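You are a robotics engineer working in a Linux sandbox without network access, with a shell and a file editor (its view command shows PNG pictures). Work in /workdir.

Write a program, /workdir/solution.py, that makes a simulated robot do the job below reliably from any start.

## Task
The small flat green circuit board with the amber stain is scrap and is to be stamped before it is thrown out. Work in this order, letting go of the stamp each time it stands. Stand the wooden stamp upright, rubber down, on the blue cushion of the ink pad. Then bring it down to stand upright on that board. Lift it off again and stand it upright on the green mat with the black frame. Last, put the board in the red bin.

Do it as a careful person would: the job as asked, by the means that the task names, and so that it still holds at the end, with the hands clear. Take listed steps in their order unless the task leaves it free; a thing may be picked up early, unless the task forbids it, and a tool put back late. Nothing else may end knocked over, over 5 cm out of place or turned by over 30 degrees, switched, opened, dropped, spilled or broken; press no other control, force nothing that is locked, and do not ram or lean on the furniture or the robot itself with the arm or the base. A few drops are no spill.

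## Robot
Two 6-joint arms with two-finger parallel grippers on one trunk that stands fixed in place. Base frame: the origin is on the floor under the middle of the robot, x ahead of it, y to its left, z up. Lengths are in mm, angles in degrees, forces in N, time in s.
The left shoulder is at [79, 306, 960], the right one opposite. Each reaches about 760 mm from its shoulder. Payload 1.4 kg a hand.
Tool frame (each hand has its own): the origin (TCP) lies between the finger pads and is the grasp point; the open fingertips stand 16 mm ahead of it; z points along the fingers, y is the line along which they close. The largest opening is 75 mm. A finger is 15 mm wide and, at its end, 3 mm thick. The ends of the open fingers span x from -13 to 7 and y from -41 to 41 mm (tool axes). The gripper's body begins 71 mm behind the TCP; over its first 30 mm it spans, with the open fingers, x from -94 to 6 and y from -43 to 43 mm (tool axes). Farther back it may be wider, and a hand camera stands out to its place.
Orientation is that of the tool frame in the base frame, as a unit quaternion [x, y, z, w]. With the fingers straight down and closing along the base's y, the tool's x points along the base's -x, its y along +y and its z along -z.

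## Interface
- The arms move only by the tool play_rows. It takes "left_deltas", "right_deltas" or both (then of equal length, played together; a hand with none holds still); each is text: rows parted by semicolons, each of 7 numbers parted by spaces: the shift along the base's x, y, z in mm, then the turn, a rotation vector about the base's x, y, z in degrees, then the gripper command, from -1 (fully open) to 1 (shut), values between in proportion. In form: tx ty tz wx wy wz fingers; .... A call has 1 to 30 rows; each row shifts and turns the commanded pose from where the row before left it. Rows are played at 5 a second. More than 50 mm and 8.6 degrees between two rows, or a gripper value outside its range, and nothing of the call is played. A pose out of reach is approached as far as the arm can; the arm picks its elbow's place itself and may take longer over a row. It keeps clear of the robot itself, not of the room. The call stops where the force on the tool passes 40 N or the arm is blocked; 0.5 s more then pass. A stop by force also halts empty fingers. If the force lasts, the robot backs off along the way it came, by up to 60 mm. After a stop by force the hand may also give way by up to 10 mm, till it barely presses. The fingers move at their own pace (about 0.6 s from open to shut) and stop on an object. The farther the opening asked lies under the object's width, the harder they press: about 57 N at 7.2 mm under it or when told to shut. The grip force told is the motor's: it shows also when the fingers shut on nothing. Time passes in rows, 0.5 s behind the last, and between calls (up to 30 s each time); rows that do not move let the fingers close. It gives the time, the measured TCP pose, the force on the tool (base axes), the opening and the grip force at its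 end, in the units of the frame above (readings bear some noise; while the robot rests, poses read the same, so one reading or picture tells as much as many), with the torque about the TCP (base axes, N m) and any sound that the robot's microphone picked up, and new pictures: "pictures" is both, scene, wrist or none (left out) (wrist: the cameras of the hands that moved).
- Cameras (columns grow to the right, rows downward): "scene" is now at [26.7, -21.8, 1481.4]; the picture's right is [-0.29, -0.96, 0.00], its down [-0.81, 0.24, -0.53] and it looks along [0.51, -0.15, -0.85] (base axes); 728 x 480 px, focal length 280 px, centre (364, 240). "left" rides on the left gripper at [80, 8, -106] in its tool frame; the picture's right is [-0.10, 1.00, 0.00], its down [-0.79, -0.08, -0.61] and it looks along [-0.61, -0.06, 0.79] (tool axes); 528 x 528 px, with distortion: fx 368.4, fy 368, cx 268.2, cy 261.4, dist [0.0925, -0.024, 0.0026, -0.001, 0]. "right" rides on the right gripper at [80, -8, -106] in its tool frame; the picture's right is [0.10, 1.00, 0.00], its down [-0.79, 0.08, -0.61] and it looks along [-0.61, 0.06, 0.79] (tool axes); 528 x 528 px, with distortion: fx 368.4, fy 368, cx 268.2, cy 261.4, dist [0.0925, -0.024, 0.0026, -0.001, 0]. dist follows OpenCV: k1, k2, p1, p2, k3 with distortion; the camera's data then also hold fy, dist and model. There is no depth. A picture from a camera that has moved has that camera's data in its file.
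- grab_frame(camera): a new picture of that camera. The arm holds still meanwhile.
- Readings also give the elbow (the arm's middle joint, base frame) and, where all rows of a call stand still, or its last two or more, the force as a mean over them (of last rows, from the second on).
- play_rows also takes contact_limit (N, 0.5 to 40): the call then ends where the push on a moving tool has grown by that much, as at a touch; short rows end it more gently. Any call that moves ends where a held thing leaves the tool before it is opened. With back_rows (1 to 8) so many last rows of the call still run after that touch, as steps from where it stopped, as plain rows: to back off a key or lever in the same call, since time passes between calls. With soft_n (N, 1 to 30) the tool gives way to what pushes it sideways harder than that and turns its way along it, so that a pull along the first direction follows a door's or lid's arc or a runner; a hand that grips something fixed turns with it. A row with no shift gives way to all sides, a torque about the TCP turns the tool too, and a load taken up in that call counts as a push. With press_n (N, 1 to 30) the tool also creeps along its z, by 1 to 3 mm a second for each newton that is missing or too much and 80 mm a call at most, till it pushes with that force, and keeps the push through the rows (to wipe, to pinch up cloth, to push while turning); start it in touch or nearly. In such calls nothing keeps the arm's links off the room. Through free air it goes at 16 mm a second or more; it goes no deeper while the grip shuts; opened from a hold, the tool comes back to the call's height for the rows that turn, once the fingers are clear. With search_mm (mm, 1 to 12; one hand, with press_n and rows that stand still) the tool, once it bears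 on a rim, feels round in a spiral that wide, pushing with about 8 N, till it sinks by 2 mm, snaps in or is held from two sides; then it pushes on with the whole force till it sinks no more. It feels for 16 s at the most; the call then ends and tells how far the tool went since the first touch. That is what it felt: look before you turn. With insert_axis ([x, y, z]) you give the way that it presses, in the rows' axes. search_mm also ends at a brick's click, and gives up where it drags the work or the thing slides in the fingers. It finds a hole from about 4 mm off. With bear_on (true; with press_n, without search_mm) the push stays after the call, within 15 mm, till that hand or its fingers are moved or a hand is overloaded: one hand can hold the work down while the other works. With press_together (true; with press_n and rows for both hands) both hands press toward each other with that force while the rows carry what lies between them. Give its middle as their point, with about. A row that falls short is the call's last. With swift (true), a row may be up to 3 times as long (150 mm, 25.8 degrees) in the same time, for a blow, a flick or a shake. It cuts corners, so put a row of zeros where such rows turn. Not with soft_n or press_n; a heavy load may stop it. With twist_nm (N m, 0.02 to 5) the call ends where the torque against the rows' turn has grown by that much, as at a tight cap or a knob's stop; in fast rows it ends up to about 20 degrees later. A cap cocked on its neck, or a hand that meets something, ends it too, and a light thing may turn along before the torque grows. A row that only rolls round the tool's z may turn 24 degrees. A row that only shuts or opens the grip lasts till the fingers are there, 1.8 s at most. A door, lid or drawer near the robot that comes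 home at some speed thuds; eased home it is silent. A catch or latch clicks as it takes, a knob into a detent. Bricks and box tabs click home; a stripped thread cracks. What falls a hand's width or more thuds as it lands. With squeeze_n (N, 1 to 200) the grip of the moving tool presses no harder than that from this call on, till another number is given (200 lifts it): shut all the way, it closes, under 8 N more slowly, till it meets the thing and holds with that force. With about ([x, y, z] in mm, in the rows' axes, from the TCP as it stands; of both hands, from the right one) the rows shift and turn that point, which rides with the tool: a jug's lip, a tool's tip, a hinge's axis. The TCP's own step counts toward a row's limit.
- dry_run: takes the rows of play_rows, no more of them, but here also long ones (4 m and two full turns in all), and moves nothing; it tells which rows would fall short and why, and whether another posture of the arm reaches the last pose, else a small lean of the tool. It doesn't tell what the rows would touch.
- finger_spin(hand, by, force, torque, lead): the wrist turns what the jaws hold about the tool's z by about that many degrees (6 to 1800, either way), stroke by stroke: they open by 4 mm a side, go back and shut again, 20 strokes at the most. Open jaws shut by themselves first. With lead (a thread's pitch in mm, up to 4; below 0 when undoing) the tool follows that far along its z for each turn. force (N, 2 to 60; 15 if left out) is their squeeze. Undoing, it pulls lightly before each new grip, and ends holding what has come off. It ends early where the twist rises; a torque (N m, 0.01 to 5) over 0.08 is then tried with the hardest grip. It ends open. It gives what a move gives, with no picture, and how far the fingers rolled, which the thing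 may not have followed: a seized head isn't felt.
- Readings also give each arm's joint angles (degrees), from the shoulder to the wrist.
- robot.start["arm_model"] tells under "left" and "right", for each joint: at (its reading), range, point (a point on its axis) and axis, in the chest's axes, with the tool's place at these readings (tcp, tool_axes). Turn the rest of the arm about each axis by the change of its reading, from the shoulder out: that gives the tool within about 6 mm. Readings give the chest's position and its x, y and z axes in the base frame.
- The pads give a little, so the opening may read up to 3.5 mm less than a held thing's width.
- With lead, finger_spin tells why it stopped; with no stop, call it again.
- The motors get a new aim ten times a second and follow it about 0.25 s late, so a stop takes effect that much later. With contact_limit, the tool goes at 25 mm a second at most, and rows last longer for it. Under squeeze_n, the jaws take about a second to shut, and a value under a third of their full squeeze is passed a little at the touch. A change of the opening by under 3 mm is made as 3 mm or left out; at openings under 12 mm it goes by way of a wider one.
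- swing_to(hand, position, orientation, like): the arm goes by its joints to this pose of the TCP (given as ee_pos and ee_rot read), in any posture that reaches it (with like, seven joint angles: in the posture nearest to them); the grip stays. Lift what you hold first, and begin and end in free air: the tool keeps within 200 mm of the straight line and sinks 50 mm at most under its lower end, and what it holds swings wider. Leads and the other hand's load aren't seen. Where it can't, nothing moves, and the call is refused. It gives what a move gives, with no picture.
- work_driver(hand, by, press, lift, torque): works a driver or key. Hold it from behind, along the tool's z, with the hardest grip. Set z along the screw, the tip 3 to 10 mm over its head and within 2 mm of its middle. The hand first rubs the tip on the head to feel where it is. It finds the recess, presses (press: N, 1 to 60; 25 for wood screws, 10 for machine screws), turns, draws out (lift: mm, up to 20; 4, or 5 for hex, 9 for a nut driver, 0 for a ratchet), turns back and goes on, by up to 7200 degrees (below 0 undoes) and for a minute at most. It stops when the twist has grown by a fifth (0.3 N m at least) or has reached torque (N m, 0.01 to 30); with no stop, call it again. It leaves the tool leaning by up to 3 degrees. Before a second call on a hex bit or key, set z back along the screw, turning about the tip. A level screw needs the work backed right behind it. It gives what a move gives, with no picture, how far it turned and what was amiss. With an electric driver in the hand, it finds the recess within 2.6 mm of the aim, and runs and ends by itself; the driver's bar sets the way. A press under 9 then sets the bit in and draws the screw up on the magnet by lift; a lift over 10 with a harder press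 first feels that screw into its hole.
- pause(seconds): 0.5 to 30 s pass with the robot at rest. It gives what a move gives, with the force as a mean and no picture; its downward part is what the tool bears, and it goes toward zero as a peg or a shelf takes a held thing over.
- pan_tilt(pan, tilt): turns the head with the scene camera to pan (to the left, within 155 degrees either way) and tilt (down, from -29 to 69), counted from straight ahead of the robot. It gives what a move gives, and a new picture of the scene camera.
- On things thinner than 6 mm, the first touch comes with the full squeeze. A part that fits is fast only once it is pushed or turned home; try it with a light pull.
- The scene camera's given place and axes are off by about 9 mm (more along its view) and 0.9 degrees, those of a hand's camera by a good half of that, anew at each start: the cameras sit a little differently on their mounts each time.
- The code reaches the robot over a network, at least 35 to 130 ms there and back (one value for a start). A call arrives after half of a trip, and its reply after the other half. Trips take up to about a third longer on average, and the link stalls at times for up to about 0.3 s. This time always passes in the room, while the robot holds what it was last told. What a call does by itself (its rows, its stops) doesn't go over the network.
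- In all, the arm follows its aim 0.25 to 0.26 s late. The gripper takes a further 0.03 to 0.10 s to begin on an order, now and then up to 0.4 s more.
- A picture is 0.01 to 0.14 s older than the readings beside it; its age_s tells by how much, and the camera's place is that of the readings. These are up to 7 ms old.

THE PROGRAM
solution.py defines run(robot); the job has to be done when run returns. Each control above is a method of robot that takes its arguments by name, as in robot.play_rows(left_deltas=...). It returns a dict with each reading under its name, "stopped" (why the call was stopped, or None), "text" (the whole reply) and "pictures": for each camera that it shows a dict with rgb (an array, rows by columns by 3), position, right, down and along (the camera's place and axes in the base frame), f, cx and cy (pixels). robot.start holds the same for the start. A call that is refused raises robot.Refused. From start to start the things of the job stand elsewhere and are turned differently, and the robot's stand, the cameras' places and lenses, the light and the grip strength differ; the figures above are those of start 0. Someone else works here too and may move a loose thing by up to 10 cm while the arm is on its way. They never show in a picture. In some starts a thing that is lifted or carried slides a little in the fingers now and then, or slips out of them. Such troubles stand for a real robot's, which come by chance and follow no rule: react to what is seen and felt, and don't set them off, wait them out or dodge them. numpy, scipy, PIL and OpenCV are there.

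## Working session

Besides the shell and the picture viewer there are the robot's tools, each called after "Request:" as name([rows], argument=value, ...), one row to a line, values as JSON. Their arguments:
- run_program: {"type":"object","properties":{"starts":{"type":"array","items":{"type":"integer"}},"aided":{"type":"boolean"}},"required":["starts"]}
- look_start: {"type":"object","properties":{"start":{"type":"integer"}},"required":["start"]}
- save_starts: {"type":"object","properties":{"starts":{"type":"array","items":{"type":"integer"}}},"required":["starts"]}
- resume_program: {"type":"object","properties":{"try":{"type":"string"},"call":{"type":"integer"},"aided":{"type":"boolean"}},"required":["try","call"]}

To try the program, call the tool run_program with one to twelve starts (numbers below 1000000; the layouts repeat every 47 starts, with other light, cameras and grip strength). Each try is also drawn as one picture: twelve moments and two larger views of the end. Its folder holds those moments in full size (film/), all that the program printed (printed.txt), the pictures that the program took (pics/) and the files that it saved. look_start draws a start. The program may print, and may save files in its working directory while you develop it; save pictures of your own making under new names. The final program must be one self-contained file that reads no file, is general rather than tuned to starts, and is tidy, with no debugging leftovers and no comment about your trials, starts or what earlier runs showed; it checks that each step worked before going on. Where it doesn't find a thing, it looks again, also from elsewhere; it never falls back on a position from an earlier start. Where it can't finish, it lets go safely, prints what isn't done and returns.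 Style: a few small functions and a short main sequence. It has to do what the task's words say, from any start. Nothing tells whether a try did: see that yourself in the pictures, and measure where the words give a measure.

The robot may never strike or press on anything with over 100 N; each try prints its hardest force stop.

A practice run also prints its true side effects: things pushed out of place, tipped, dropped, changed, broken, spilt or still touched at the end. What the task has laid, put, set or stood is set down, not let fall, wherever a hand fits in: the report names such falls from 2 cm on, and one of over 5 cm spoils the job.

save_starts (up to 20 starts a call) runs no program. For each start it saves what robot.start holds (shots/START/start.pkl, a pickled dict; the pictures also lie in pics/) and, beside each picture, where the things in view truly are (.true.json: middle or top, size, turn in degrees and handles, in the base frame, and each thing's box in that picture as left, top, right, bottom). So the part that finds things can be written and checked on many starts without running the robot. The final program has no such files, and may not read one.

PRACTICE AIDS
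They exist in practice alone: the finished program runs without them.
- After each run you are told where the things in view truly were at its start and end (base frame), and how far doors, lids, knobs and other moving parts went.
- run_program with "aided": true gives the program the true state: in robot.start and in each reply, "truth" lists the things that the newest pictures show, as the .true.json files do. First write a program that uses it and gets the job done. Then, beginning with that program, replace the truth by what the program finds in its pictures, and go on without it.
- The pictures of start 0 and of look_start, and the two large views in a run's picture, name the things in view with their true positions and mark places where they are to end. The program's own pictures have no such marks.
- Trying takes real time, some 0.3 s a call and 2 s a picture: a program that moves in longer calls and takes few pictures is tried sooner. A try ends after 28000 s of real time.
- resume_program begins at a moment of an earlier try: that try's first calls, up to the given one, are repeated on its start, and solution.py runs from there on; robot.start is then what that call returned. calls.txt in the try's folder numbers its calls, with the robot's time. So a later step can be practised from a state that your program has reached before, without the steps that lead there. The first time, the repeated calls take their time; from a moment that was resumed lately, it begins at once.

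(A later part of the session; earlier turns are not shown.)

```bash
cd /workdir && cat src/c_arm.py
```

```text
# ---------------------------------------------------------------- moving

class Ground:
    """How high things stand on the bench, judged from where the head's camera sees it bare."""
    XS, YS = np.arange(2.5, 1000, 5), np.arange(-897.5, 900, 5)

    def __init__(self, view, things):
        edges = front_edge(view, np.arange(230, 520, 1.5), np.arange(-400.0, 400, 10))
        if len(edges) < 10:
            raise Trouble('the edge of the bench is not seen')
        self.edge, self.stamp = np.percentile(edges, 30), None
        heights = np.where(bare_bench(view), 0.0, 45.0)
        for name, height in (('cushion', 17), ('mat', 10), ('board', 5), ('stamp', 0)):
            if name in things:
                shape = [box((-58, 58), (-112, 112), (0, 16))] if name == 'cushion' else SHAPES[name]
                heights[view.draw(shape, things[name], 4) & (heights > 0)] = height
        heights = np.nan_to_num(sample(view, heights, self.XS[:, None], self.YS), nan=45)
        heights[self.XS < self.edge + 12] = 0
        self.heights = cv2.dilate(cv2.erode(heights, np.ones((3, 3))), np.ones((7, 7)))

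    def clearance(self, poses, points):
        """How far the lowest of the points stays above whatever is under it, for each pose."""
        x, y, z = np.moveaxis(apply(poses, points), -1, 0)
        top = self.heights[(x / 5).astype(int).clip(0, len(self.XS) - 1),
                           ((y + 900) / 5).astype(int).clip(0, len(self.YS) - 1)]
        top = BENCH + np.where(x < self.edge - 6, -60, top)
        if self.stamp is not None:
            near = np.hypot(x - self.stamp[0, 3], y - self.stamp[1, 3]) < 45
            top = np.where(near, self.stamp[2, 3] + 80, top)
        return (z - top).min(-1)


JOINT_RANGES = np.array([(-140, 140), (-88, 118), (22, 175), (-88, 88), (-88, 88), (-118, 118)])
WRIST_TO_TCP = shift(44, 0, 166.2)
FINGERS = np.vstack([box((-4, 6), (-41, 41), (16,)), box((-28, 7), (-47, 47), (-15,))])
GRIPPER = np.vstack([box((-94, -44, 8), (-52, 0, 52), (-60, -110, -170)), box((70, 98), (-20, 20), (-104, -128))])
HAND = np.vstack([FINGERS, GRIPPER])


class Arm:
    """One arm. Poses are true ones, as far as its camera has told; `read` and `command` are the motors' own."""

    def __init__(self, robot, name):
        self.robot, self.name, self.reply = robot, name, robot.start
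        self.side = 1 if name == 'left' else -1
        self.shoulder = shift(60, 300 * self.side, 960)
        self.command, self.bias = self.read(), np.zeros(6)
        self.eye, self.mount = Eye(2.5, 6), inv(self.read()) @ camera_pose(robot.start['pictures'][name])
        self.opening, self.calibrated, self.last_look = OPEN, False, self.joints(self.read())
        self.load, self.way_back = np.zeros((0, 3)), []

    def read(self):
        T = shift(*self.reply[self.name + '_ee_pos'])
        T[:3, :3] = Rotation.from_quat(self.reply[self.name + '_ee_rot']).as_matrix()
        return T

    def pose(self):
        return self.eye.true(self.read())

    def width(self):
        return self.reply[self.name + '_grip_width']

    def forward(self, joints):
        q = np.moveaxis(joints, -1, 0)
        return (self.shoulder @ turn(z=q[0]) @ shift(x=20) @ turn(y=q[1]) @ shift(z=264) @ turn(y=q[2])
                @ shift(-60, 0, 245) @ turn(y=q[3]) @ shift(z=74) @ turn(x=q[4]) @ turn(z=q[5]) @ WRIST_TO_TCP)

    def joints(self, poses):
        """Joint angles for the poses; beyond reach the elbow's angle runs on out of its range."""
        wrist = inv(self.shoulder) @ poses @ inv(WRIST_TO_TCP)
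        yaw = np.arctan2(wrist[..., 1, 3], wrist[..., 0, 3])
        M = turn(z=-np.degrees(yaw)) @ wrist
        pitch = (np.arctan2(M[..., 0, 2], M[..., 2, 2]) + np.pi / 4) % (2 * np.pi) - np.pi / 4
        r, z = M[..., 0, 3] - 20 - 74 * np.sin(pitch), M[..., 2, 3] - 74 * np.cos(pitch)
        upper, fore, offset = 264, np.hypot(60, 245), np.arctan2(60, 245)
        cosine = (r * r + z * z - upper ** 2 - fore ** 2) / (2 * upper * fore)
        bend = np.arccos(cosine.clip(-1, 1)) - (cosine - 1).clip(0)
        lean = np.arctan2(r, z) - np.arctan2(fore * np.sin(bend), upper + fore * np.cos(bend))
        return np.degrees(np.stack([yaw, lean, bend + offset, pitch - lean - bend - offset,
                                    np.arcsin(-M[..., 1, 2].clip(-1, 1)), np.arctan2(M[..., 1, 0], M[..., 1, 1])], -1))

    def body_room(self, poses):
        """How far the hand's camera and the gripper stay from the two shoulders, their beam and the head's post."""
        x, y, z = np.moveaxis(apply(poses, [(88, 0, -108), (-48, 0, -109)]), -1, 0)
        y = y * self.side
        return np.min([norm([x - 60, y - 300, (z - 970).clip(0)], axis=0) - (88, 120), np.hypot(x - 60, y + 300) - 150,
                       np.hypot((x - 150).clip(0), (z - 870).clip(0)) - (8, 72), np.hypot(x, y) - (45, 100)], (0, -1))

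    def ease(self, poses):
        """The least room that any joint has left at these poses; 1.5 mm from the robot's body count as a degree."""
        poses = self.eye.read(poses)
        q = self.joints(poses)
        room = np.minimum(q - JOINT_RANGES[:, 0], JOINT_RANGES[:, 1] - q)
        return np.minimum((room * (1, 1, 0.5, 1, 1, 1)).min(-1), self.body_room(poses) / 1.5)

    def rows(self, commands, openings):
        """The argument that takes the hand from its present command through these ones."""
        rows = [(*step(a, b), 1 - 2 * opening / OPEN) for a, b, opening in zip([self.command, *commands], commands, openings)]
        return {self.name + '_deltas': ';'.join(' '.join(f'{v:.3f}' for v in row) for row in rows)}

    def reaches(self, route):
        """Whether the robot itself finds the route in reach."""
        return 'short' not in self.robot.dry_run(**self.rows(route[8::8], repeat(self.opening)))['text']

    def play(self, commands, openings=None):
        """Plays commanded poses as rows, and one more that stands still."""
        openings = [self.opening] * len(commands) if openings is None else list(openings)
        commands, openings, self.opening = [*commands, commands[-1]], openings + openings[-1:], openings[-1]
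        for first in range(0, len(commands), 30):
            self.reply = self.robot.play_rows(**self.rows(commands[first:first + 30], openings[first:]))
            self.command = commands[first:first + 30][-1]
            if self.reply['stopped'] or 'out of reach' in self.reply['text']:
                self.command, self.bias = self.read(), np.zeros(6)
                if 'left the tool' in self.reply['text'] + str(self.reply['stopped']):
                    self.way_back = []
                raise Trouble(f"the {self.name} arm stopped: {self.reply['stopped'] or 'out of reach'}")

    def follow(self, route, pace):
        """Follows closely spaced commanded poses, starting and ending gently, by `pace` mm a row at the most."""
        turns = Rotation.from_matrix(route[1:, :3, :3] @ route[:-1, :3, :3].transpose(0, 2, 1)).magnitude()
        length = np.cumsum(np.maximum(norm(np.diff(route[:, :3, 3], axis=0), axis=1), 340 * turns))
        t = np.linspace(0, 1, int(1.5 * length[-1] / pace) + 2)[1:]
        self.play([*route[1 + np.searchsorted(length, length[-1] * (3 - 2 * t[:-1]) * t[:-1] ** 2)], route[-1]])

    def line(self, command):
        return nudged(self.command, np.outer(step(self.command, command), np.linspace(0, 1, 241)))

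    def move(self, goal, pace=25):
        """Goes straight to a pose nearby."""
        self.follow(self.line(nudged(self.eye.read(goal), self.bias)), pace)

    def settle(self, goal, pace=25):
        """Goes straight to a pose nearby, and makes up for the sag and friction of the joints."""
        for _ in range(4):
            self.move(goal, pace)
            miss = step(self.read(), self.eye.read(goal))
            if norm(miss[:3]) < 2 and norm(miss[3:]) < 1:
                return
            self.bias = (self.bias + 0.9 * miss).clip((-15, -15, -20, -4, -4, -4), (15, 15, 20, 4, 4, 4))

    def travel(self, goal, ground):
        """Goes to a pose by the lowest way that clears the ground: straight if it can, else joint by joint."""
        self.bias, line = np.zeros(6), self.line(self.eye.read(goal))
        t = np.linspace(0, 1, len(line))
        arch = np.minimum(1, 6 * np.minimum(t, 1 - t))
        a, b = self.joints(line[0]), self.joints(line[-1])
        routes = [shift(z=lift * arch) @ line for lift in (0, 15, 30, 50, 80)]
        routes += [self.forward(a + np.outer(t, b - a) - np.outer(arch, (0, lift, stretch, 0, 0, 0)))
                   for stretch, lift in product((0, 15), (0, 3, 6, 10, 15, 22))]

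        def fault(route):
            ease, room = self.ease(self.eye.true(route)), ground.clearance(self.eye.true(route), np.vstack([HAND, self.load]))
            strain = min(1, ease[0], ease[-1]) - 0.1 - ease.min()
            jump = abs(np.diff(self.joints(route), axis=0)).max() > 4
            lack = np.minimum(room[0] + 100 * t, room[-1] + 100 * (1 - t)).clip(max=24) - 3 - room
            return max(0, lack.max()) + 10 * max(0, strain) + 1000 * jump

        faults = np.array([fault(route) for route in routes])
        for i in np.argsort(faults, kind='stable'):
            if faults[i] < faults.min() + 20 and self.reaches(routes[i]):
                return self.follow(routes[i], 38)
        raise Trouble(f'the {self.name} arm finds no way')

    def touch_down(self, goal, push=8):
        """Lowers the hand to about `goal`, till it is held up `push` mm above its command. Gives the height there."""
        self.move(shift(z=10) @ goal, 10)
        free = min(5, self.read()[2, 3] - self.command[2, 3])
        for height in range(2, -40, -4):
            before = self.read()[2, 3]
            self.move(shift(z=height) @ goal, 6)
            if self.read()[2, 3] - self.command[2, 3] > free + push and before - self.read()[2, 3] < 2:
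                return self.pose()[2, 3] - goal[2, 3]
        raise Trouble('nothing was felt under the hand')

    def relax(self):
        """Stops pushing: the command comes back to where the hand is."""
        self.bias = np.zeros(6)
        self.follow(self.line(self.read()), 10)

    def grip(self, opening):
        self.play([self.command] * 6, np.interp(range(6), (-1, 3), (self.width(), opening)))
        if opening:
            self.load, self.way_back = np.zeros((0, 3)), []

    def let_go(self, ground):
        """Puts what the hand holds back where it was taken from, opens the hand and draws it away."""
        way = []
        with suppress(Trouble):
            if self.way_back:
                self.travel(shift(z=30) @ self.eye.true(self.way_back[0]), ground)
                self.follow(self.line(self.way_back[0]), 8)
                way = self.way_back[1:]
        self.grip(OPEN)
        if ground is not None and ground.clearance(self.pose(), HAND) < 60:
            for command in way or [shift(z=15) @ self.command @ shift(z=-60)]:
                self.follow(self.line(command), 15)

    def look(self, at_load=False):
        """A view from the hand's camera. The more the posture has changed, the less its known error is trusted."""
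        picture = self.robot.grab_frame(camera=self.name)['pictures'][self.name]
        change, self.last_look = norm(self.joints(self.read()) - self.last_look), self.joints(self.read())
        self.eye.cov = self.eye.cov + np.diag((0.3 + change / 40) * np.array([1, 1, 1, 4])) ** 2
        view = View(picture, self.eye, self.read(), self.mount)
        view.hidden |= view.draw(hand_shape(self.width()), self.pose(), 7 if self.calibrated else 16)
        if len(self.load) and not at_load:
            view.hidden |= view.draw([self.load], self.pose(), 10)
        return view

    def parked(self):
        return shift(190, 530 * self.side, 1080) @ aim(60 * self.side, 30)


def viewpoints(arm, ground, spot):
    """Poses from which the hand's camera looks down on a spot on the bench: the easiest first, each unlike the last."""
    azimuth, tilt, away = grid(range(-120, 121, 10), range(0, 61, 5), (125, 145, 170))
    poses = shift(*spot[:2], BENCH) @ aim(azimuth, tilt) @ shift(x=15, z=-away)
    straight = np.degrees(np.arctan2(*(spot[:2] - arm.shoulder[:2, 3])[::-1]))
    cost = (risk(arm.ease(poses) - 4, 3) + risk(ground.clearance(poses, HAND) - 25, 6)
            + tilt / 150 + abs(azimuth - straight) / 600 + abs(away - 145) / 400)
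    while cost.min() < 1.2:
        best = cost.argmin()
        yield poses[best]
        cost[abs(azimuth - azimuth[best]) < 25] = np.inf


def vantage(arm, ground, pose, points):
    """A pose near the given one and of the same bearing, from which the hand's camera has the points in plain view."""
    x, y, z = grid(range(-120, 121, 20), range(-120, 121, 20), (0, 25, 50))
    poses = shift(x, y, z) @ pose
    p = apply(inv(poses @ arm.mount), points)
    rays = p[..., :2] / p[..., 2:].clip(5)
    beyond = (abs(rays - (0, -0.15)) - (0.62, 0.47)).max(-1).clip(0).mean(-1)
    blinds = hand_shape(arm.width()) + [arm.load] * (len(arm.load) > 0)
    hidden = (outline_gaps(blinds, inv(arm.mount), rays.reshape(-1, 2)) < 0.05).reshape(len(poses), -1).mean(-1)
    return poses[(risk(arm.ease(poses) - 2, 3) + risk(ground.clearance(poses, np.vstack([HAND, arm.load])) - 22, 6)
                  + 6 * beyond + 2 * hidden + norm([x, y, z], axis=0) / 400).argmin()]


class Job:
    """The robot, and what it last saw of the bench."""

    def __init__(self, robot):
        self.robot, self.things, self.ground, self.head_offset = robot, {}, None, np.zeros(3)
        self.arms, self.tried = (Arm(robot, 'left'), Arm(robot, 'right')), []

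    def staleness(self, tools):
        """A cost for grips that are turned much like those with which the present step has already failed."""
        return 0.1 * sum((tools[..., :3, :3] * T[:3, :3]).sum((-1, -2)) > 2.8 for T in self.tried) ** 2

    def park(self, but=None):
        for arm in self.arms:
            if self.ground is None:
                arm.move(shift(*arm.pose()[:2, 3], max(1000, arm.pose()[2, 3])) @ aim(0, 5))
                arm.follow(arm.forward(np.linspace(arm.joints(arm.command), arm.joints(arm.parked()), 241)), 38)
            elif arm is not but and norm(step(arm.pose(), arm.parked())) > 40:
                arm.travel(arm.parked(), self.ground)

    def let_go(self):
        for arm in self.arms:
            with suppress(Trouble, self.robot.Refused):
                arm.let_go(self.ground)

    def head_view(self, pan=0, tilt=53):
        picture = self.robot.pan_tilt(pan=pan, tilt=tilt)['pictures']['scene']
        return View({**picture, 'position': picture['position'] + self.head_offset}, Eye(0.1, 0.1))

    def views(self):
        """Views of the bench: from the head, turned this way and that, and then from the hands, held high."""
        for pan, tilt in ((0, 53), (25, 50), (-25, 50), (0, 62), (0, 42)):
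            yield self.head_view(pan, tilt)
        for arm, y in product(self.arms, (450, 120)):
            self.park(but=arm)
            arm.travel(shift(self.ground.edge + 30, y * arm.side, BENCH + 140) @ aim(0, 20), self.ground)
            yield arm.look()

    def survey(self, *needed):
        """Moves the arms out of the way and finds the things, looking from elsewhere while one is missing."""
        self.park()
        self.things = {}
        for count, view in enumerate(self.views()):
            self.find_all(view)
            if count == 0:
                self.ground = Ground(view, self.things)
            self.ground.stamp = self.things.get('stamp')
            if all(name in self.things for name in needed):
                return self.park()
        raise Trouble('not seen: ' + ', '.join(name for name in needed if name not in self.things))

    def find_all(self, view):
        """Adds the things that are still missing. The stamp may hide a part of any, and the board one of the bin."""
        stamp, border = find(view, 'stamp'), view.hidden.copy()
        if stamp is not None:
            view.hidden |= view.draw([*SHAPES['stamp'], BLOCK], stamp, 2)
        for name in ('cushion', 'board', 'mat', 'bin'):
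            if name == 'bin':
                view.hidden |= binary_dilation(view.coloured('board'), iterations=2)
            if name not in self.things and (T := find(view, name)) is not None:
                self.things[name] = T
        view.hidden = border
        if stamp is not None and 'stamp' not in self.things:
            seen = track(view, 'stamp', shift(z=self.height_at(stamp) - BENCH) @ stamp, (30, 30, 2, 3, 3, 20))
            self.things['stamp'] = stamp if seen is None else seen

    def height_at(self, T):
        """The height of the surface under a pose."""
        for name, (length, width, height) in SURFACES.items():
            if name in self.things and (abs((inv(self.things[name]) @ T)[:2, 3]) < (length + 15, width + 15)).all():
                return BENCH + height
        return BENCH

    def sightings(self, arm, name):
        """Finds a thing with a hand's camera, from one side after another. Gives its pose and the view each time."""
        self.park(but=arm)
        seen = None
        for pose in viewpoints(arm, self.ground, self.things[name][:3, 3]):
            arm.travel(pose, self.ground)
            view = arm.look()
            if (T := find(view, name, self.things[name])) is not None:
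                self.things[name] = seen = T
                yield T, view
        if seen is None:
            raise Trouble(f'the {arm.name} hand does not see the {name}')

    def approach(self, arm, name, choose):
        """Brings the hand by sight to the first of the poses that choose(thing) gives in the thing's frame.

        The arm's error changes with its posture, so the thing is found anew with the hand turned as it will work:
        first from where it shows whole, then from the first pose. Gives the poses in the base frame.
        """
        for count in range(4):
            before = self.things[name]
            tools, corners = choose(before), apply(before, np.vstack(SHAPES[name]))
            points = (corners[:, None] + corners).reshape(-1, 3) / 2
            arm.travel(vantage(arm, self.ground, before @ tools[0], points), self.ground)
            far = find(arm.look(), name, before)
            if far is None:
                raise Trouble(f'the {name} is not where it was')
            self.things[name] = far
            if agree(far, before, 50, 15):
                arm.travel(far @ tools[0], self.ground)
                near = track(arm.look(), name, far, (6, 6, 4, 1, 1, 2))
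                if agree(near, far, 20):
                    return near @ tools
                if count and agree(far, before, 8):
                    return far @ tools
        raise Trouble(f'the {name} keeps moving')

    def calibrate(self, arm):
        """Learns where the hand's camera sits and how the hand truly leans, from a few looks at a flat thing.

        Gives that thing's name and the poses at which it was seen.
        """
        name = min(('cushion', 'board'), key=lambda n: distance(self.things[n], arm.shoulder) + 100 * (n != 'board')
                   if n in self.things else np.inf)
        views = []
        for pose in viewpoints(arm, self.ground, self.things[name][:3, 3]):
            arm.travel(pose, self.ground)
            views.append(arm.look())
            if len(views) >= 3 and (mount := camera_mount(views)) is not None:
                arm.mount, arm.calibrated = mount, True
                break
        for view in views:
            view.mount = arm.mount
        return name, [T for view in views if (T := find(view, name, self.things[name])) is not None]

    def align(self):
        """Corrects the place of the head's camera, so that it shows things where the left hand's camera does."""
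        self.survey('cushion', 'board')
        before, (name, seen) = self.things, self.calibrate(self.arms[0])
        self.survey(name)
        if not seen or not agree(self.things[name], before[name], 12):
            raise Trouble(f'the {name} is not where it was')
        self.head_offset[:2] += np.median(seen - before[name], 0)[:2, 3]
        print('  offset', self.head_offset)
```

```bash
cd /workdir && cat src/d_stamp.py src/f_run.py src/z_debug.py
```

```text
# ---------------------------------------------------------------- the stamp

KNOB = shift(z=63)
BACK_OFF = shift(z=-80)
LIFT = shift(z=24)


def spare(name, places):
    """How far the rubber stays inside a thing's surface, for stamp poses in that thing's frame."""
    return (SURFACES[name][:2] - abs(apply(places, RUBBER)[..., :2])).min((-1, -2))


def places_on(name):
    """Upright poses of the stamp in a thing's frame, and the risk of missing its surface with each."""
    length, width, height = SURFACES[name]
    x, y, yaw = grid((-0.4, 0, 0.4), (-0.5, -0.25, 0, 0.25, 0.5), range(0, 360, 10))
    places = shift(x * length, y * width, height) @ turn(z=yaw)
    room = spare(name, places)
    return places[room > 7], (risk(room, 9) + np.hypot(x, y) / 4)[room > 7]


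def reach_risk(arm, ground, tools):
    """The risk of reaching the stamp with these tool poses: coming in along the fingers, and lifting it."""
    ease = np.min([arm.ease(T) for T in (tools, tools @ BACK_OFF, LIFT @ tools)], 0)
    room = np.min([ground.clearance(tools @ shift(z=back), GRIPPER) for back in (0, -40, -80)], 0)
    return risk(ease, 4) + risk(room, 8)


def plan_stamp(job, name):
    """The arm, and the grip on the knob, with which the stamp is best taken and stood on the target."""
    ground, stamp, target = job.ground, job.things['stamp'], job.things[name]
    ground.stamp = None
    spin, tilt, shallow = grid(range(0, 360, 15), (*range(0, 71, 5), 73), (0, 1))
    if toppled(stamp):
        spin, tilt, shallow = grid((-97, -90, -83, 83, 90, 97), range(-70, 76, 5), (1,))
    grips = KNOB @ aim(spin, tilt) @ shift(3 - 4 * shallow, 0, 2 - 7 * shallow)
    awkward = abs(tilt) / 400 + 0.15 * shallow + risk(apply(stamp @ grips, GRIPPER)[..., 2].min(-1) - BENCH, 4)
    places, misses = places_on(name)
    misses = misses + abs(wrap(yaw_of(target @ places) - yaw_of(stamp))) / 2000
    best = (8.0, None, None)
    for arm in job.arms:
        taking = reach_risk(arm, ground, stamp @ grips) + job.staleness(stamp @ grips) + awkward
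        for i in np.argsort(taking):
            if taking[i] < best[0]:
                cost = taking[i] + (reach_risk(arm, ground, target @ places @ grips[i]) + misses).min()
                best = min(best, (cost, arm, grips[i]), key=lambda plan: plan[0])
    cost, arm, grip = best
    print('  plan', name, arm and arm.name, round(cost, 2), 'tilt', arm and round(180 - lean_of(grip)), arm and round((inv(grip) @ KNOB)[2, 3]))
    if arm is None:
        raise Trouble(f'no grip takes the stamp to the {name}')
    ground.stamp = stamp
    job.tried.append(stamp @ grip)
    return arm, grip


def stamp_in_hand(arm, held):
    """The stamp's pose in the tool frame, as the hand's camera shows it: it may have slid since it was gripped."""
    if not 15 < arm.width() < 40:
        arm.way_back = []
        raise Trouble('the stamp is not in the hand')
    seen = track(arm.look(at_load=True), 'stamp', arm.pose() @ held, (6, 6, 6, 7, 7, 9))
    held = held if seen is None else inv(arm.pose()) @ seen
    arm.load = apply(held, np.vstack([RUBBER, box((-30, 30), (-15, 15), (17,)), box((-9, 9), (-9, 9), (62,))]))
    return held


def take_stamp(job, arm, grip):
    """Closes in on the knob by sight, grips it and lifts the stamp. Gives its pose in the tool frame."""
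    stamp = job.things['stamp']
    goal, arm.opening = stamp @ grip, OPEN
    arm.travel(goal @ BACK_OFF, job.ground)
    for back, leeway in ((-40, 50), (0, 15), (0, 12), (0, 12)):
        seen = track(arm.look(), 'stamp', stamp, (30, 30, 8, 4, 4, 8))
        if not agree(seen, stamp, leeway, 20):
            raise Trouble('the stamp is not where it was')
        goal, stamp = shift(*(seen @ KNOB - stamp @ KNOB)[:3, 3]) @ goal, seen
        if norm(step(arm.pose(), goal)[:3]) < 2.5:
            break
        (arm.move if back else arm.settle)(goal @ shift(z=back))
    # The head's camera and the arm disagree about all things much as they do about the stamp.
    disagreement = shift(*(stamp - job.things['stamp'])[:2, 3])
    job.things = {name: disagreement @ T for name, T in job.things.items()}
    held = inv(arm.pose()) @ stamp
    arm.grip(0)
    arm.way_back, job.ground.stamp = [arm.command, arm.command @ BACK_OFF], None
    arm.move(LIFT @ goal, 12)
    return stamp_in_hand(arm, held)


def set_stamp(job, arm, name, held):
    """Brings the stamp over the target, sets it down by feel, lets go and backs off."""
    places, misses = places_on(name)

    def tools(target):
        place = places[(reach_risk(arm, job.ground, target @ places @ inv(held)) + misses).argmin()]
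        print('  place', place[:2, 3], round(yaw_of(place)), 'spare', spare(name, place).round(), 'ease', arm.ease(target @ place @ inv(held)).round(1))
        return shift(z=(35, 20, 0)) @ place @ inv(held)

    for _ in range(3):  # planned anew where the stamp has slid on the way
        if name == 'mat':  # so far out the arm sags, and its camera rides too low to measure anything flat
            _, over, down = shift(z=8) @ job.things[name] @ tools(job.things[name])
            arm.travel(shift(z=15) @ over @ shift(z=-15), job.ground)
        else:
            _, over, down = job.approach(arm, name, tools)
        arm.settle(over)
        place, before, held = down @ held, held, stamp_in_hand(arm, held)
        if norm(step(before, held)) < 8:
            break
    print('  goal', place[:3, 3], 'touched at', arm.touch_down(place @ inv(held)))
    arm.relax()
    arm.grip(OPEN)
    job.ground.stamp = arm.pose() @ held
    arm.move(arm.pose() @ BACK_OFF)


def stands_on(job, name):
    """Whether the head's camera shows the stamp upright on the named thing."""
    job.survey('stamp', name)
    stamp = job.things['stamp']
    print('  stands', name, 'spare', spare(name, inv(job.things[name]) @ stamp).round(1))
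    return lean_of(stamp) < 15 and spare(name, inv(job.things[name]) @ stamp) > 2


def stand_stamp(job, name):
    """Takes the stamp from wherever it is and stands it on the named thing."""
    job.survey('stamp', name)
    if name == 'mat' and toppled(job.things['stamp']):  # no grip on a toppled stamp reaches that far
        stand_stamp(job, 'board')
    arm, grip = plan_stamp(job, name)
    if not arm.calibrated:
        job.calibrate(arm)
    set_stamp(job, arm, name, take_stamp(job, arm, grip))
    if not stands_on(job, name):
        raise Trouble(f'the stamp does not stand upright on the {name}')


def leave_stamp(job):
    """Makes sure that the stamp is still on the mat."""
    if not stands_on(job, 'mat'):
        stand_stamp(job, 'mat')
# ---------------------------------------------------------------- the job

def attempt(job, action, *args):
    """Tries a step a few times, with empty hands and a new look each time. Tells whether it was done."""
    job.tried = []
    for _ in range(5):
        try:
            action(job, *args)
            return True
        except (Trouble, job.robot.Refused) as trouble:
            print(f'Setback: {trouble}.')
            job.let_go()
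    return False


def run(robot):
    job = Job(robot)
    steps = [(f'stand the stamp on the {name}', stand_stamp, name) for name in ('cushion', 'board', 'mat')]
    steps += [('put the board in the bin', bin_board), ('leave the stamp on the mat', leave_stamp)]
    attempt(job, Job.align)
    while steps and attempt(job, *steps[0][1:]):
        steps.pop(0)
    attempt(job, Job.park)
    print('Not done: ' + '; '.join(step[0] for step in steps) + '.' if steps else 'Done.')


# ======================================================================== DEBUG TAIL
import sys, pickle, traceback, time, os
np.set_printoptions(precision=1, suppress=True, linewidth=220)
NM = {'mat': 'cleaning jig', 'board': 'freshly soldered board', 'cushion': 'ink pad', 'bin': 'red reject bin', 'stamp': 'rubber stamp'}
DBG = {'truth': {}, 'n': 0, 'views': [], 'log': []}
_vi = View.__init__
def _vinit(s, picture, *a):
    _vi(s, picture, *a); s.pic = picture
View.__init__ = _vinit
_LOGF = open('log.txt', 'w', buffering=1)
_print = print
def print(*a):
    _print(*a, file=_LOGF)
    if not str(a[0]).startswith('  '): _print(*a)
def _tr(name):
    t = DBG['truth'].get(NM[name] + ('_top' if name == 'cushion' else ''))
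    return t
class _Spy:
    def __init__(s, r):
        s.r, s.start, s.Refused = r, r.start, r.Refused
    def __getattr__(s, k):
        def call(**kw):
            r = getattr(s.r, k)(**kw); DBG['n'] += 1; DBG['t'] = r.get('t', DBG.get('t'))
            for t in r.get('truth') or []: DBG['truth'][t['name'] + ('_top' if 'top' in t else '')] = t
            ex = [x for x in r['text'].split('\n') if not x.startswith(('left_', 'right_', 'chest', 'head', 't:', 'truth', 'left joints', 'right joints', 'stopped in'))]
            if k != 'grab_frame' and (ex or r['stopped']) and ex != ['every row is in reach']: print('  #', DBG['n'], k, r['stopped'], ' | '.join(ex)[:260])
            if k == 'play_rows':
                n = next(iter(kw))[:-7]; T = shift(*r[n + '_ee_pos']); T[:3, :3] = Rotation.from_quat(r[n + '_ee_rot']).as_matrix()
                print('   >', DBG['n'], sys._getframe(2).f_code.co_name, sys._getframe(3).f_code.co_name, sys._getframe(4).f_code.co_name, T[:3, 3], 'lag', step(sys._getframe(1).f_locals['commands'][-1], T), 'F', np.array(r[n + '_force']), 'w', r[n + '_grip_width'])
                f = sys._getframe(1); names = []
                while f: names.append(f.f_code.co_name); f = f.f_back
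                if ('seat_board' in names and 'approach' not in names or 'scoop_board' in names) and _tr('board'): print('   *', [(_tr(k)['centre'], _tr(k)['yaw'], _tr(k)['tilt'], _tr(k)['foot_top_z']) for k in ('board', 'bin') if _tr(k)])
            return r
        return call
def _wrap(fn, kind):
    def f(view, name, *a, **k):
        view.last = None; e0 = (view.eye.error.copy(), view.eye.cov.copy())
        T = fn(view, name, *a, **k); t = _tr(name)
        DBG['views'].append((DBG['n'], kind, name, view.rgb.clip(0, 1.27).__mul__(200).astype(np.uint8), view.hidden.copy(), view.coloured(name), None if T is None else view.draw(SHAPES[name], T)))
        DBG['log'].append(dict(n=DBG['n'], kind=kind, name=name, args=a, pic=view.pic, carrier=view.carrier, mount=view.mount, close=view.close, hidden=view.hidden.copy(), eye=e0, T=T, truth={k: _tr(k) for k in NM}))
        if view.close or T is None or kind == 'track' or name == 'stamp':
            s = '' if T is None else f"{T[:3, 3]} yaw {yaw_of(T):.0f} lean {lean_of(T):.1f}"
            if T is not None and t:
                c = apply(T, [[3.5 * (name == 'bin'), 0, 39 * (name == 'stamp')]])[0]
                s += f" err {c[:2] - t.get('top', t.get('centre'))[:2]} {wrap(yaw_of(T) - t['yaw'], 360 if name == 'bin' else 180):.0f} true z {t.get('foot_top_z', [0])[0]} tilt {t.get('tilt')}"
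            print(f"  {DBG['n']} {kind} {name} {'hand' if view.close else 'head'} ov {view.last or 0:.2f} {s}", view.eye.error if view.close and name != 'stamp' else '')
        return T
    return f
find, track = _wrap(find, 'find'), _wrap(track, 'track')
def _pose(k):
    t = _tr(k); return shift(*t.get('top', t.get('centre'))[:2], BENCH) @ turn(z=t['yaw'])
_cs = stands_on
def stands_on(job, name):
    try: return _cs(job, name)
    finally:
        if _tr(name) and _tr('stamp'): print('  TRUE', name, 'spare', spare(name, inv(_pose(name)) @ _pose('stamp')).round(), 'tilt', _tr('stamp')['tilt'])
_cm = camera_mount
def camera_mount(views):
    views[0].last = None; m = _cm(views); print('  mount', views[0].last); return m
_run = run
def run(robot):
    try: _run(_Spy(robot))
    except Trouble as e: print('TROUBLE', e)
    except Exception: print(traceback.format_exc()[-500:])
    os.makedirs('dbg', exist_ok=True)
    for k, (n, kind, name, rgb, hid, col, model) in enumerate(DBG['views']):
        im = rgb[..., ::-1].copy()
        for m, c in ((hid, (0, 255, 255)), (col, (255, 0, 255)), (model, (255, 0, 0))):
            if m is not None: cv2.drawContours(im, cv2.findContours(m.astype(np.uint8), cv2.RETR_LIST, 1)[0], -1, c, 1)
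        cv2.imwrite(f'dbg/{n:03d}_{name}{k}{"_scene" * (im.shape[0] != 528)}.jpg', im)
    pickle.dump(DBG['log'], open('views.pkl', 'wb'))
    print('end t', DBG['t'], 'calls', DBG['n'], 'cpu', round(time.process_time()))
```

```bash
cd /workdir && cat src/e_board.py; ls runs/033_start92; cat runs/033_start92/printed.txt | head -60
```

```text
# ---------------------------------------------------------------- the board

BOARD = box(range(-80, 81, 20), range(-50, 51, 25), (2.4,))
INSET = 16  # the grip lies this far inside both edges of a corner
FAR = 120  # from farther behind the bench's edge, the board is first slid only part of the way
PITCH = 20  # the hand points down by this much to pick the board up
TIPS = shift(-3, 0, -16)  # from a spot between the fingertips to the TCP
# The board is larger than the bin's floor. It goes in aslant, low corner first, into a corner at the bin's front (-1)
# or back (1): distance from the end wall and from the side wall, pitch and roll; on entering, and when seated.
SLANTS = {-1: ((24, 22, 20, 25), (3, 0, 16, 18.5)), 1: ((32, 22, 14.5, 31), (13, 0, 11.5, 24))}


def board_grips():
    """Ways to pinch a corner, as the corner's signs, the heading of the fingers and the hand's roll."""
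    return [((sx, sy), np.degrees(np.arctan2(-sy * np.sin(a), -sx * np.cos(a))), roll)
            for sx, sy, a, roll in product((-1, 1), (-1, 1), np.radians(range(-10, 101, 10)), (-90, 90))]


def grip_spot(grip):
    """The pinched spot in the board's frame, its x along the fingers."""
    (sx, sy), heading, _ = grip
    return shift(sx * (80 - INSET), sy * (50 - INSET), 3.2) @ turn(z=heading)


def scoop_poses(grip):
    """Tool poses in the board's frame: in front of the corner, with a finger under it, and with it raised and pinched."""
    spot, hand = grip_spot(grip), aim(0, 90 - PITCH) @ turn(z=grip[2])
    length = apply(inv(spot), BOARD)[:, 0].max()
    return spot @ shift([-45, 11, 11], 0, [18, 16, length * np.sin(np.radians(PITCH)) + 8]) @ hand


def held_board(grip):
    """The pinched board's pose in the tool frame."""
    return inv(grip_spot(grip) @ aim(0, 90) @ turn(z=grip[2]))


def bin_poses(corner, end):
    """Poses of a board held by this corner, in the bin's frame: over the bin, entered, and seated."""
    flip = -end * corner[0]
    side = -flip * corner[1]
    poses = [shift(end * (75.5 - dx), side * (47 - dy), 3) @ turn(y=end * pitch) @ turn(x=-side * roll)
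             @ turn(z=90 - 90 * flip) @ shift(80 * corner[0], 50 * corner[1], -2.4)
             for dx, dy, pitch, roll in SLANTS[end]]
    return np.array([shift(z=60) @ poses[0], *poses])


def bin_risk(job, arm, frame, corner, held):
    """The risk of putting the board in, toward either end of the bin."""
    tools = frame @ np.array([bin_poses(corner, end) for end in SLANTS]) @ inv(held)
    return risk(arm.ease(tools).min(1), 5) + risk(job.ground.clearance(tools, GRIPPER).min(1) + 25, 8)


def scoop_risk(job, arm, boards, grip):
    """The risk of picking the board up with this grip, for each of the board's poses."""
    tools = boards[:, None] @ scoop_poses(grip)
    points = apply(tools[:, 1], HAND)
    gap = job.ground.edge - np.where(points[..., 2] < BENCH + 5, points[..., 0], 0).max(-1)
    room = job.ground.clearance(tools, GRIPPER).min(1)
    return risk(arm.ease(tools).min(1), 5) + risk(gap - 3, 4) + risk(room, 8) + job.staleness(tools[:, 1])


def plan_board(job, arm, board, slack):
    """The grip for picking the board up where it lies, or else (None, where to slide it to gain more than `slack`)."""
    edge = job.ground.edge
    x, dy, dyaw = grid(range(26, 48, 4), range(-150, 151, 30), range(-60, 61, 10))
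    goals = shift(edge + x, board[1, 3] + dy, BENCH) @ turn(z=yaw_of(board) + dyaw)
    sweep = np.array([nudged(board, np.outer(step(board, goal), (0.3, 0.6, 1))) for goal in goals])
    bumps = np.mean([job.ground.clearance(sweep, [point]) < -9 for point in BOARD], (0, 2))
    slide = (risk(x - 20.0, 4) + abs(dy) / 600 + abs(dyaw) / 200 + 3 * bumps ** 0.5 + 10 * bumps
             + risk(0.5 * distance(goals, board) + 3 - abs(dyaw), 4))
    boards, grips = np.array([board, *goals]), board_grips()
    costs = np.array([scoop_risk(job, arm, boards, grip)
                      + bin_risk(job, arm, job.things['bin'], grip[0], held_board(grip)).min()
                      for grip in grips])
    best = (costs[:, 1:].min(0) + slide).argmin()
    print('  board plan: here', costs[:, 0].min().round(2), 'there', costs[:, 1 + best].min().round(2), slide[best].round(2),
          'inside', round(board[0, 3] - edge), 'goal', x[best], dy[best], dyaw[best])
    if costs[:, 0].min() < min(costs[:, 1 + best].min() + slide[best] + slack, 1.5):
        return grips[costs[:, 0].argmin()], None
    if costs[:, 1 + best].min() > 2:
        raise Trouble('no grip takes the board to the bin')
    return None, goals[best]


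def plan_slide(job, board, goal):
    """The arm, and its hand's pose in the board's frame, for sliding the board with both fingertips."""
    x, y, azimuth, tilt = grid((-25, 0, 25), (-15, 0, 15), range(-90, 91, 10), range(10, 36, 5))
    hands = shift(x, y, 4) @ aim(azimuth - yaw_of(board), tilt) @ TIPS
    tools = nudged(board, np.outer(step(board, goal), np.linspace(0, 1, 5)))[:, None] @ hands
    on_board = ((80, 50) - abs(apply(hands, FINGERS[:4])[..., :2])).min((1, 2))
    on_bench = apply(tools, FINGERS[:4])[..., 0].min((0, 2)) - job.ground.edge
    cost = (risk(on_board, 4) + risk(on_bench - 5, 6) + risk(job.ground.clearance(tools, GRIPPER).min(0), 8)
            + tilt / 150 + np.hypot(x, y) / 80)
    costs = np.array([cost + risk(arm.ease(np.array([*tools, shift(z=45) @ tools[0]])).min(0), 5)
                      + 0.2 * (arm.name == 'left') for arm in job.arms])
    side, best = np.unravel_index(costs.argmin(), costs.shape)
    print('  slide plan', side, costs.min().round(2), x[best], y[best], azimuth[best], tilt[best])
    return job.arms[side], hands[best]


def slide_board(job, board, goal):
    """Presses both fingertips on the board and draws it to the goal. Gives the board's pose after that."""
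    arm, hand = plan_slide(job, board, goal)
    job.park(but=arm)
    arm.travel(shift(z=45) @ board @ hand, job.ground)
    arm.settle(shift(z=30) @ board @ hand)
    seen = find(arm.look(), 'board', board)
    if not agree(seen, board, 35):
        raise Trouble('the board is not where it was')
    if distance(seen, board) > 12:
        arm.settle(shift(z=25) @ seen @ hand)
    arm.touch_down(seen @ hand, 9)
    start = arm.pose()
    goal = shift(max(0, (seen - board)[0, 3]), (seen - board)[1, 3]) @ goal @ inv(seen) @ start
    for _ in range(6):
        miss = step(arm.pose(), goal) * (1, 1, 0, 0, 0, 1)
        if norm(miss[:2]) > 6 or abs(miss[0]) > 3:
            arm.follow(arm.line(nudged(arm.command, miss)), 14)
    print('  slid', step(start, arm.pose()), 'asked', step(start, goal))
    arm.relax()
    moved = arm.pose() @ inv(start) @ board
    arm.move(shift(z=45) @ arm.pose())
    return shift(*moved[:2, 3], BENCH) @ turn(z=yaw_of(moved))


def measure_edge(job, arm):
    """Finds the board with the hand's camera and, once it lies near, the bench's edge in the same view."""
    for board, view in islice(job.sightings(arm, 'board'), 3):
        edges = front_edge(view, job.ground.edge + np.arange(-55, 75, 0.7), board[1, 3] + np.arange(-170, 170, 2))
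        print('  edge', len(edges), np.median(edges) if len(edges) else None)
        if len(edges) >= 8:
            job.ground.edge = np.median(edges)
        if len(edges) >= 8 or board[0, 3] > job.ground.edge + FAR:
            return


def bring_to_edge(job, arm):
    """Slides the board till a corner juts out over the bench's edge. Gives the grip for that corner."""
    for slack in (0.3, 0.3, 0.4, 0.6, 0.9, 1.5):
        measure_edge(job, arm)
        board = job.things['board']
        grip, goal = plan_board(job, arm, board, slack)
        if grip is not None:
            return grip
        caution = 30 * (board[0, 3] > job.ground.edge + FAR)
        job.things['board'] = slide_board(job, board, shift(x=caution) @ goal)
    raise Trouble('the board does not come to the edge')


def board_in_hand(view, arm, held, gap):
    """The board's pose in the tool frame as the head's camera shows it: it may have slid between the pads.

    `gap` is the shift from where the head's camera shows things nearby to where the arm finds them.
    """
    seen = track(view, 'board', inv(gap) @ arm.pose() @ held, (25, 25, 5, 3, 3, 20))
    if seen is None or arm.width() > 8:
        raise Trouble('the board is not in the hand')
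    slid = step(np.eye(4), inv(arm.pose()) @ gap @ seen @ inv(held))
    print('  in hand', slid, 'gap', gap[:2, 3])
    beyond_noise = max(0, 1 - 4 / norm(slid[[0, 2]]))
    held = shift(*slid[:3] * (1, 0, 1) * beyond_noise) @ turn(y=slid[4]) @ held
    arm.load = apply(held, BOARD)
    return held


def scoop_board(job, arm, grip):
    """Brings a finger under the jutting corner, raises the corner to the slant of the hand and pinches it."""
    before, tools = job.things['board'], scoop_poses(grip)
    job.tried.append(before @ tools[1])
    _, front, under, raised = job.approach(arm, 'board', lambda _: np.array([shift(z=45) @ tools[0], *tools]))
    board = front @ inv(tools[0])
    job.ground.edge += board[0, 3] - before[0, 3]
    arm.settle(front)
    seen = track(job.head_view(), 'board', board, (25, 25, 0.5, 0.2, 0.2, 8))
    if not agree(board, before, 50, 15) or not agree(seen, board, 45, 15):
        raise Trouble('the board is not where it was')
    way = [arm.command]
    arm.settle(under, 12)
    way.append(arm.command)
    rise = arm.line(nudged(arm.eye.read(raised), arm.bias))[20::20]
    arm.play(rise, np.linspace(OPEN, 0, len(rise)))
    arm.grip(0)
    arm.way_back = [arm.command, *way[::-1]]
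    arm.move(shift(z=45) @ raised, 15)
    return board_in_hand(job.head_view(), arm, held_board(grip), shift(*(board - seen)[:2, 3]))


def seat_board(job, arm, corner, held):
    """Brings the board over the bin by sight, lowers it by feel, slides it home, lets go and backs out."""
    def tools(frame):
        return bin_poses(corner, list(SLANTS)[bin_risk(job, arm, frame, corner, held).argmin()]) @ inv(held)

    over, entered, seated = job.approach(arm, 'bin', tools)
    arm.settle(shift(z=-20) @ over)
    height = arm.touch_down(entered, 5)
    arm.move(shift(z=height + 7) @ seated, 8)
    print('  heights', height, arm.touch_down(shift(z=height - 8) @ seated, 5) + height - 8)
    arm.relax()
    arm.grip(16)
    arm.move(arm.pose() @ shift(z=-60), 10)


def board_in_bin(job):
    """Whether the head's camera shows the board's green amid the red of the bin."""
    job.park()
    view = job.head_view()
    around = 'bin' in job.things and view.draw(SHAPES['bin'], job.things['bin'], 25)
    red, green = view.coloured('bin') & around, view.coloured('board') & around
    if red.sum() < 40:
        return False
    inside = cv2.fillConvexPoly(np.zeros(red.shape, np.uint8), cv2.convexHull(cv2.findNonZero(red.view(np.uint8))), 1) > 0
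    print('  green', (green & inside).sum(), inside.sum(), green.sum())
    return (green & inside).sum() > max(0.15 * inside.sum(), 0.4 * green.sum())


def bin_board(job):
    """Gets the board off the bench by way of the bench's edge, and puts it in the bin."""
    arm = job.arms[1]
    if board_in_bin(job):
        return
    job.survey('board', 'bin')
    if not arm.calibrated:
        job.calibrate(arm)
    next(job.sightings(arm, 'bin'))
    grip = bring_to_edge(job, arm)
    held = scoop_board(job, arm, grip)
    seat_board(job, arm, grip[0], held)
    if not board_in_bin(job):
        raise Trouble('the board is not in the bin')


calls.txt
dbg
film
film.png
log.txt
pics
printed.txt
solution.py
views.pkl
Setback: the left arm stopped: out of reach.
Setback: the left arm stopped: stopped in row 10 (left hand): the held thing left the tool; the commanded pose is now the measured one.
Setback: the stamp is not where it was.
Setback: the stamp is not where it was.
Setback: the stamp is not where it was.
Not done: stand the stamp on the mat; put the board in the bin; leave the stamp on the mat.
end t 409.4 calls 240 cpu 70
```

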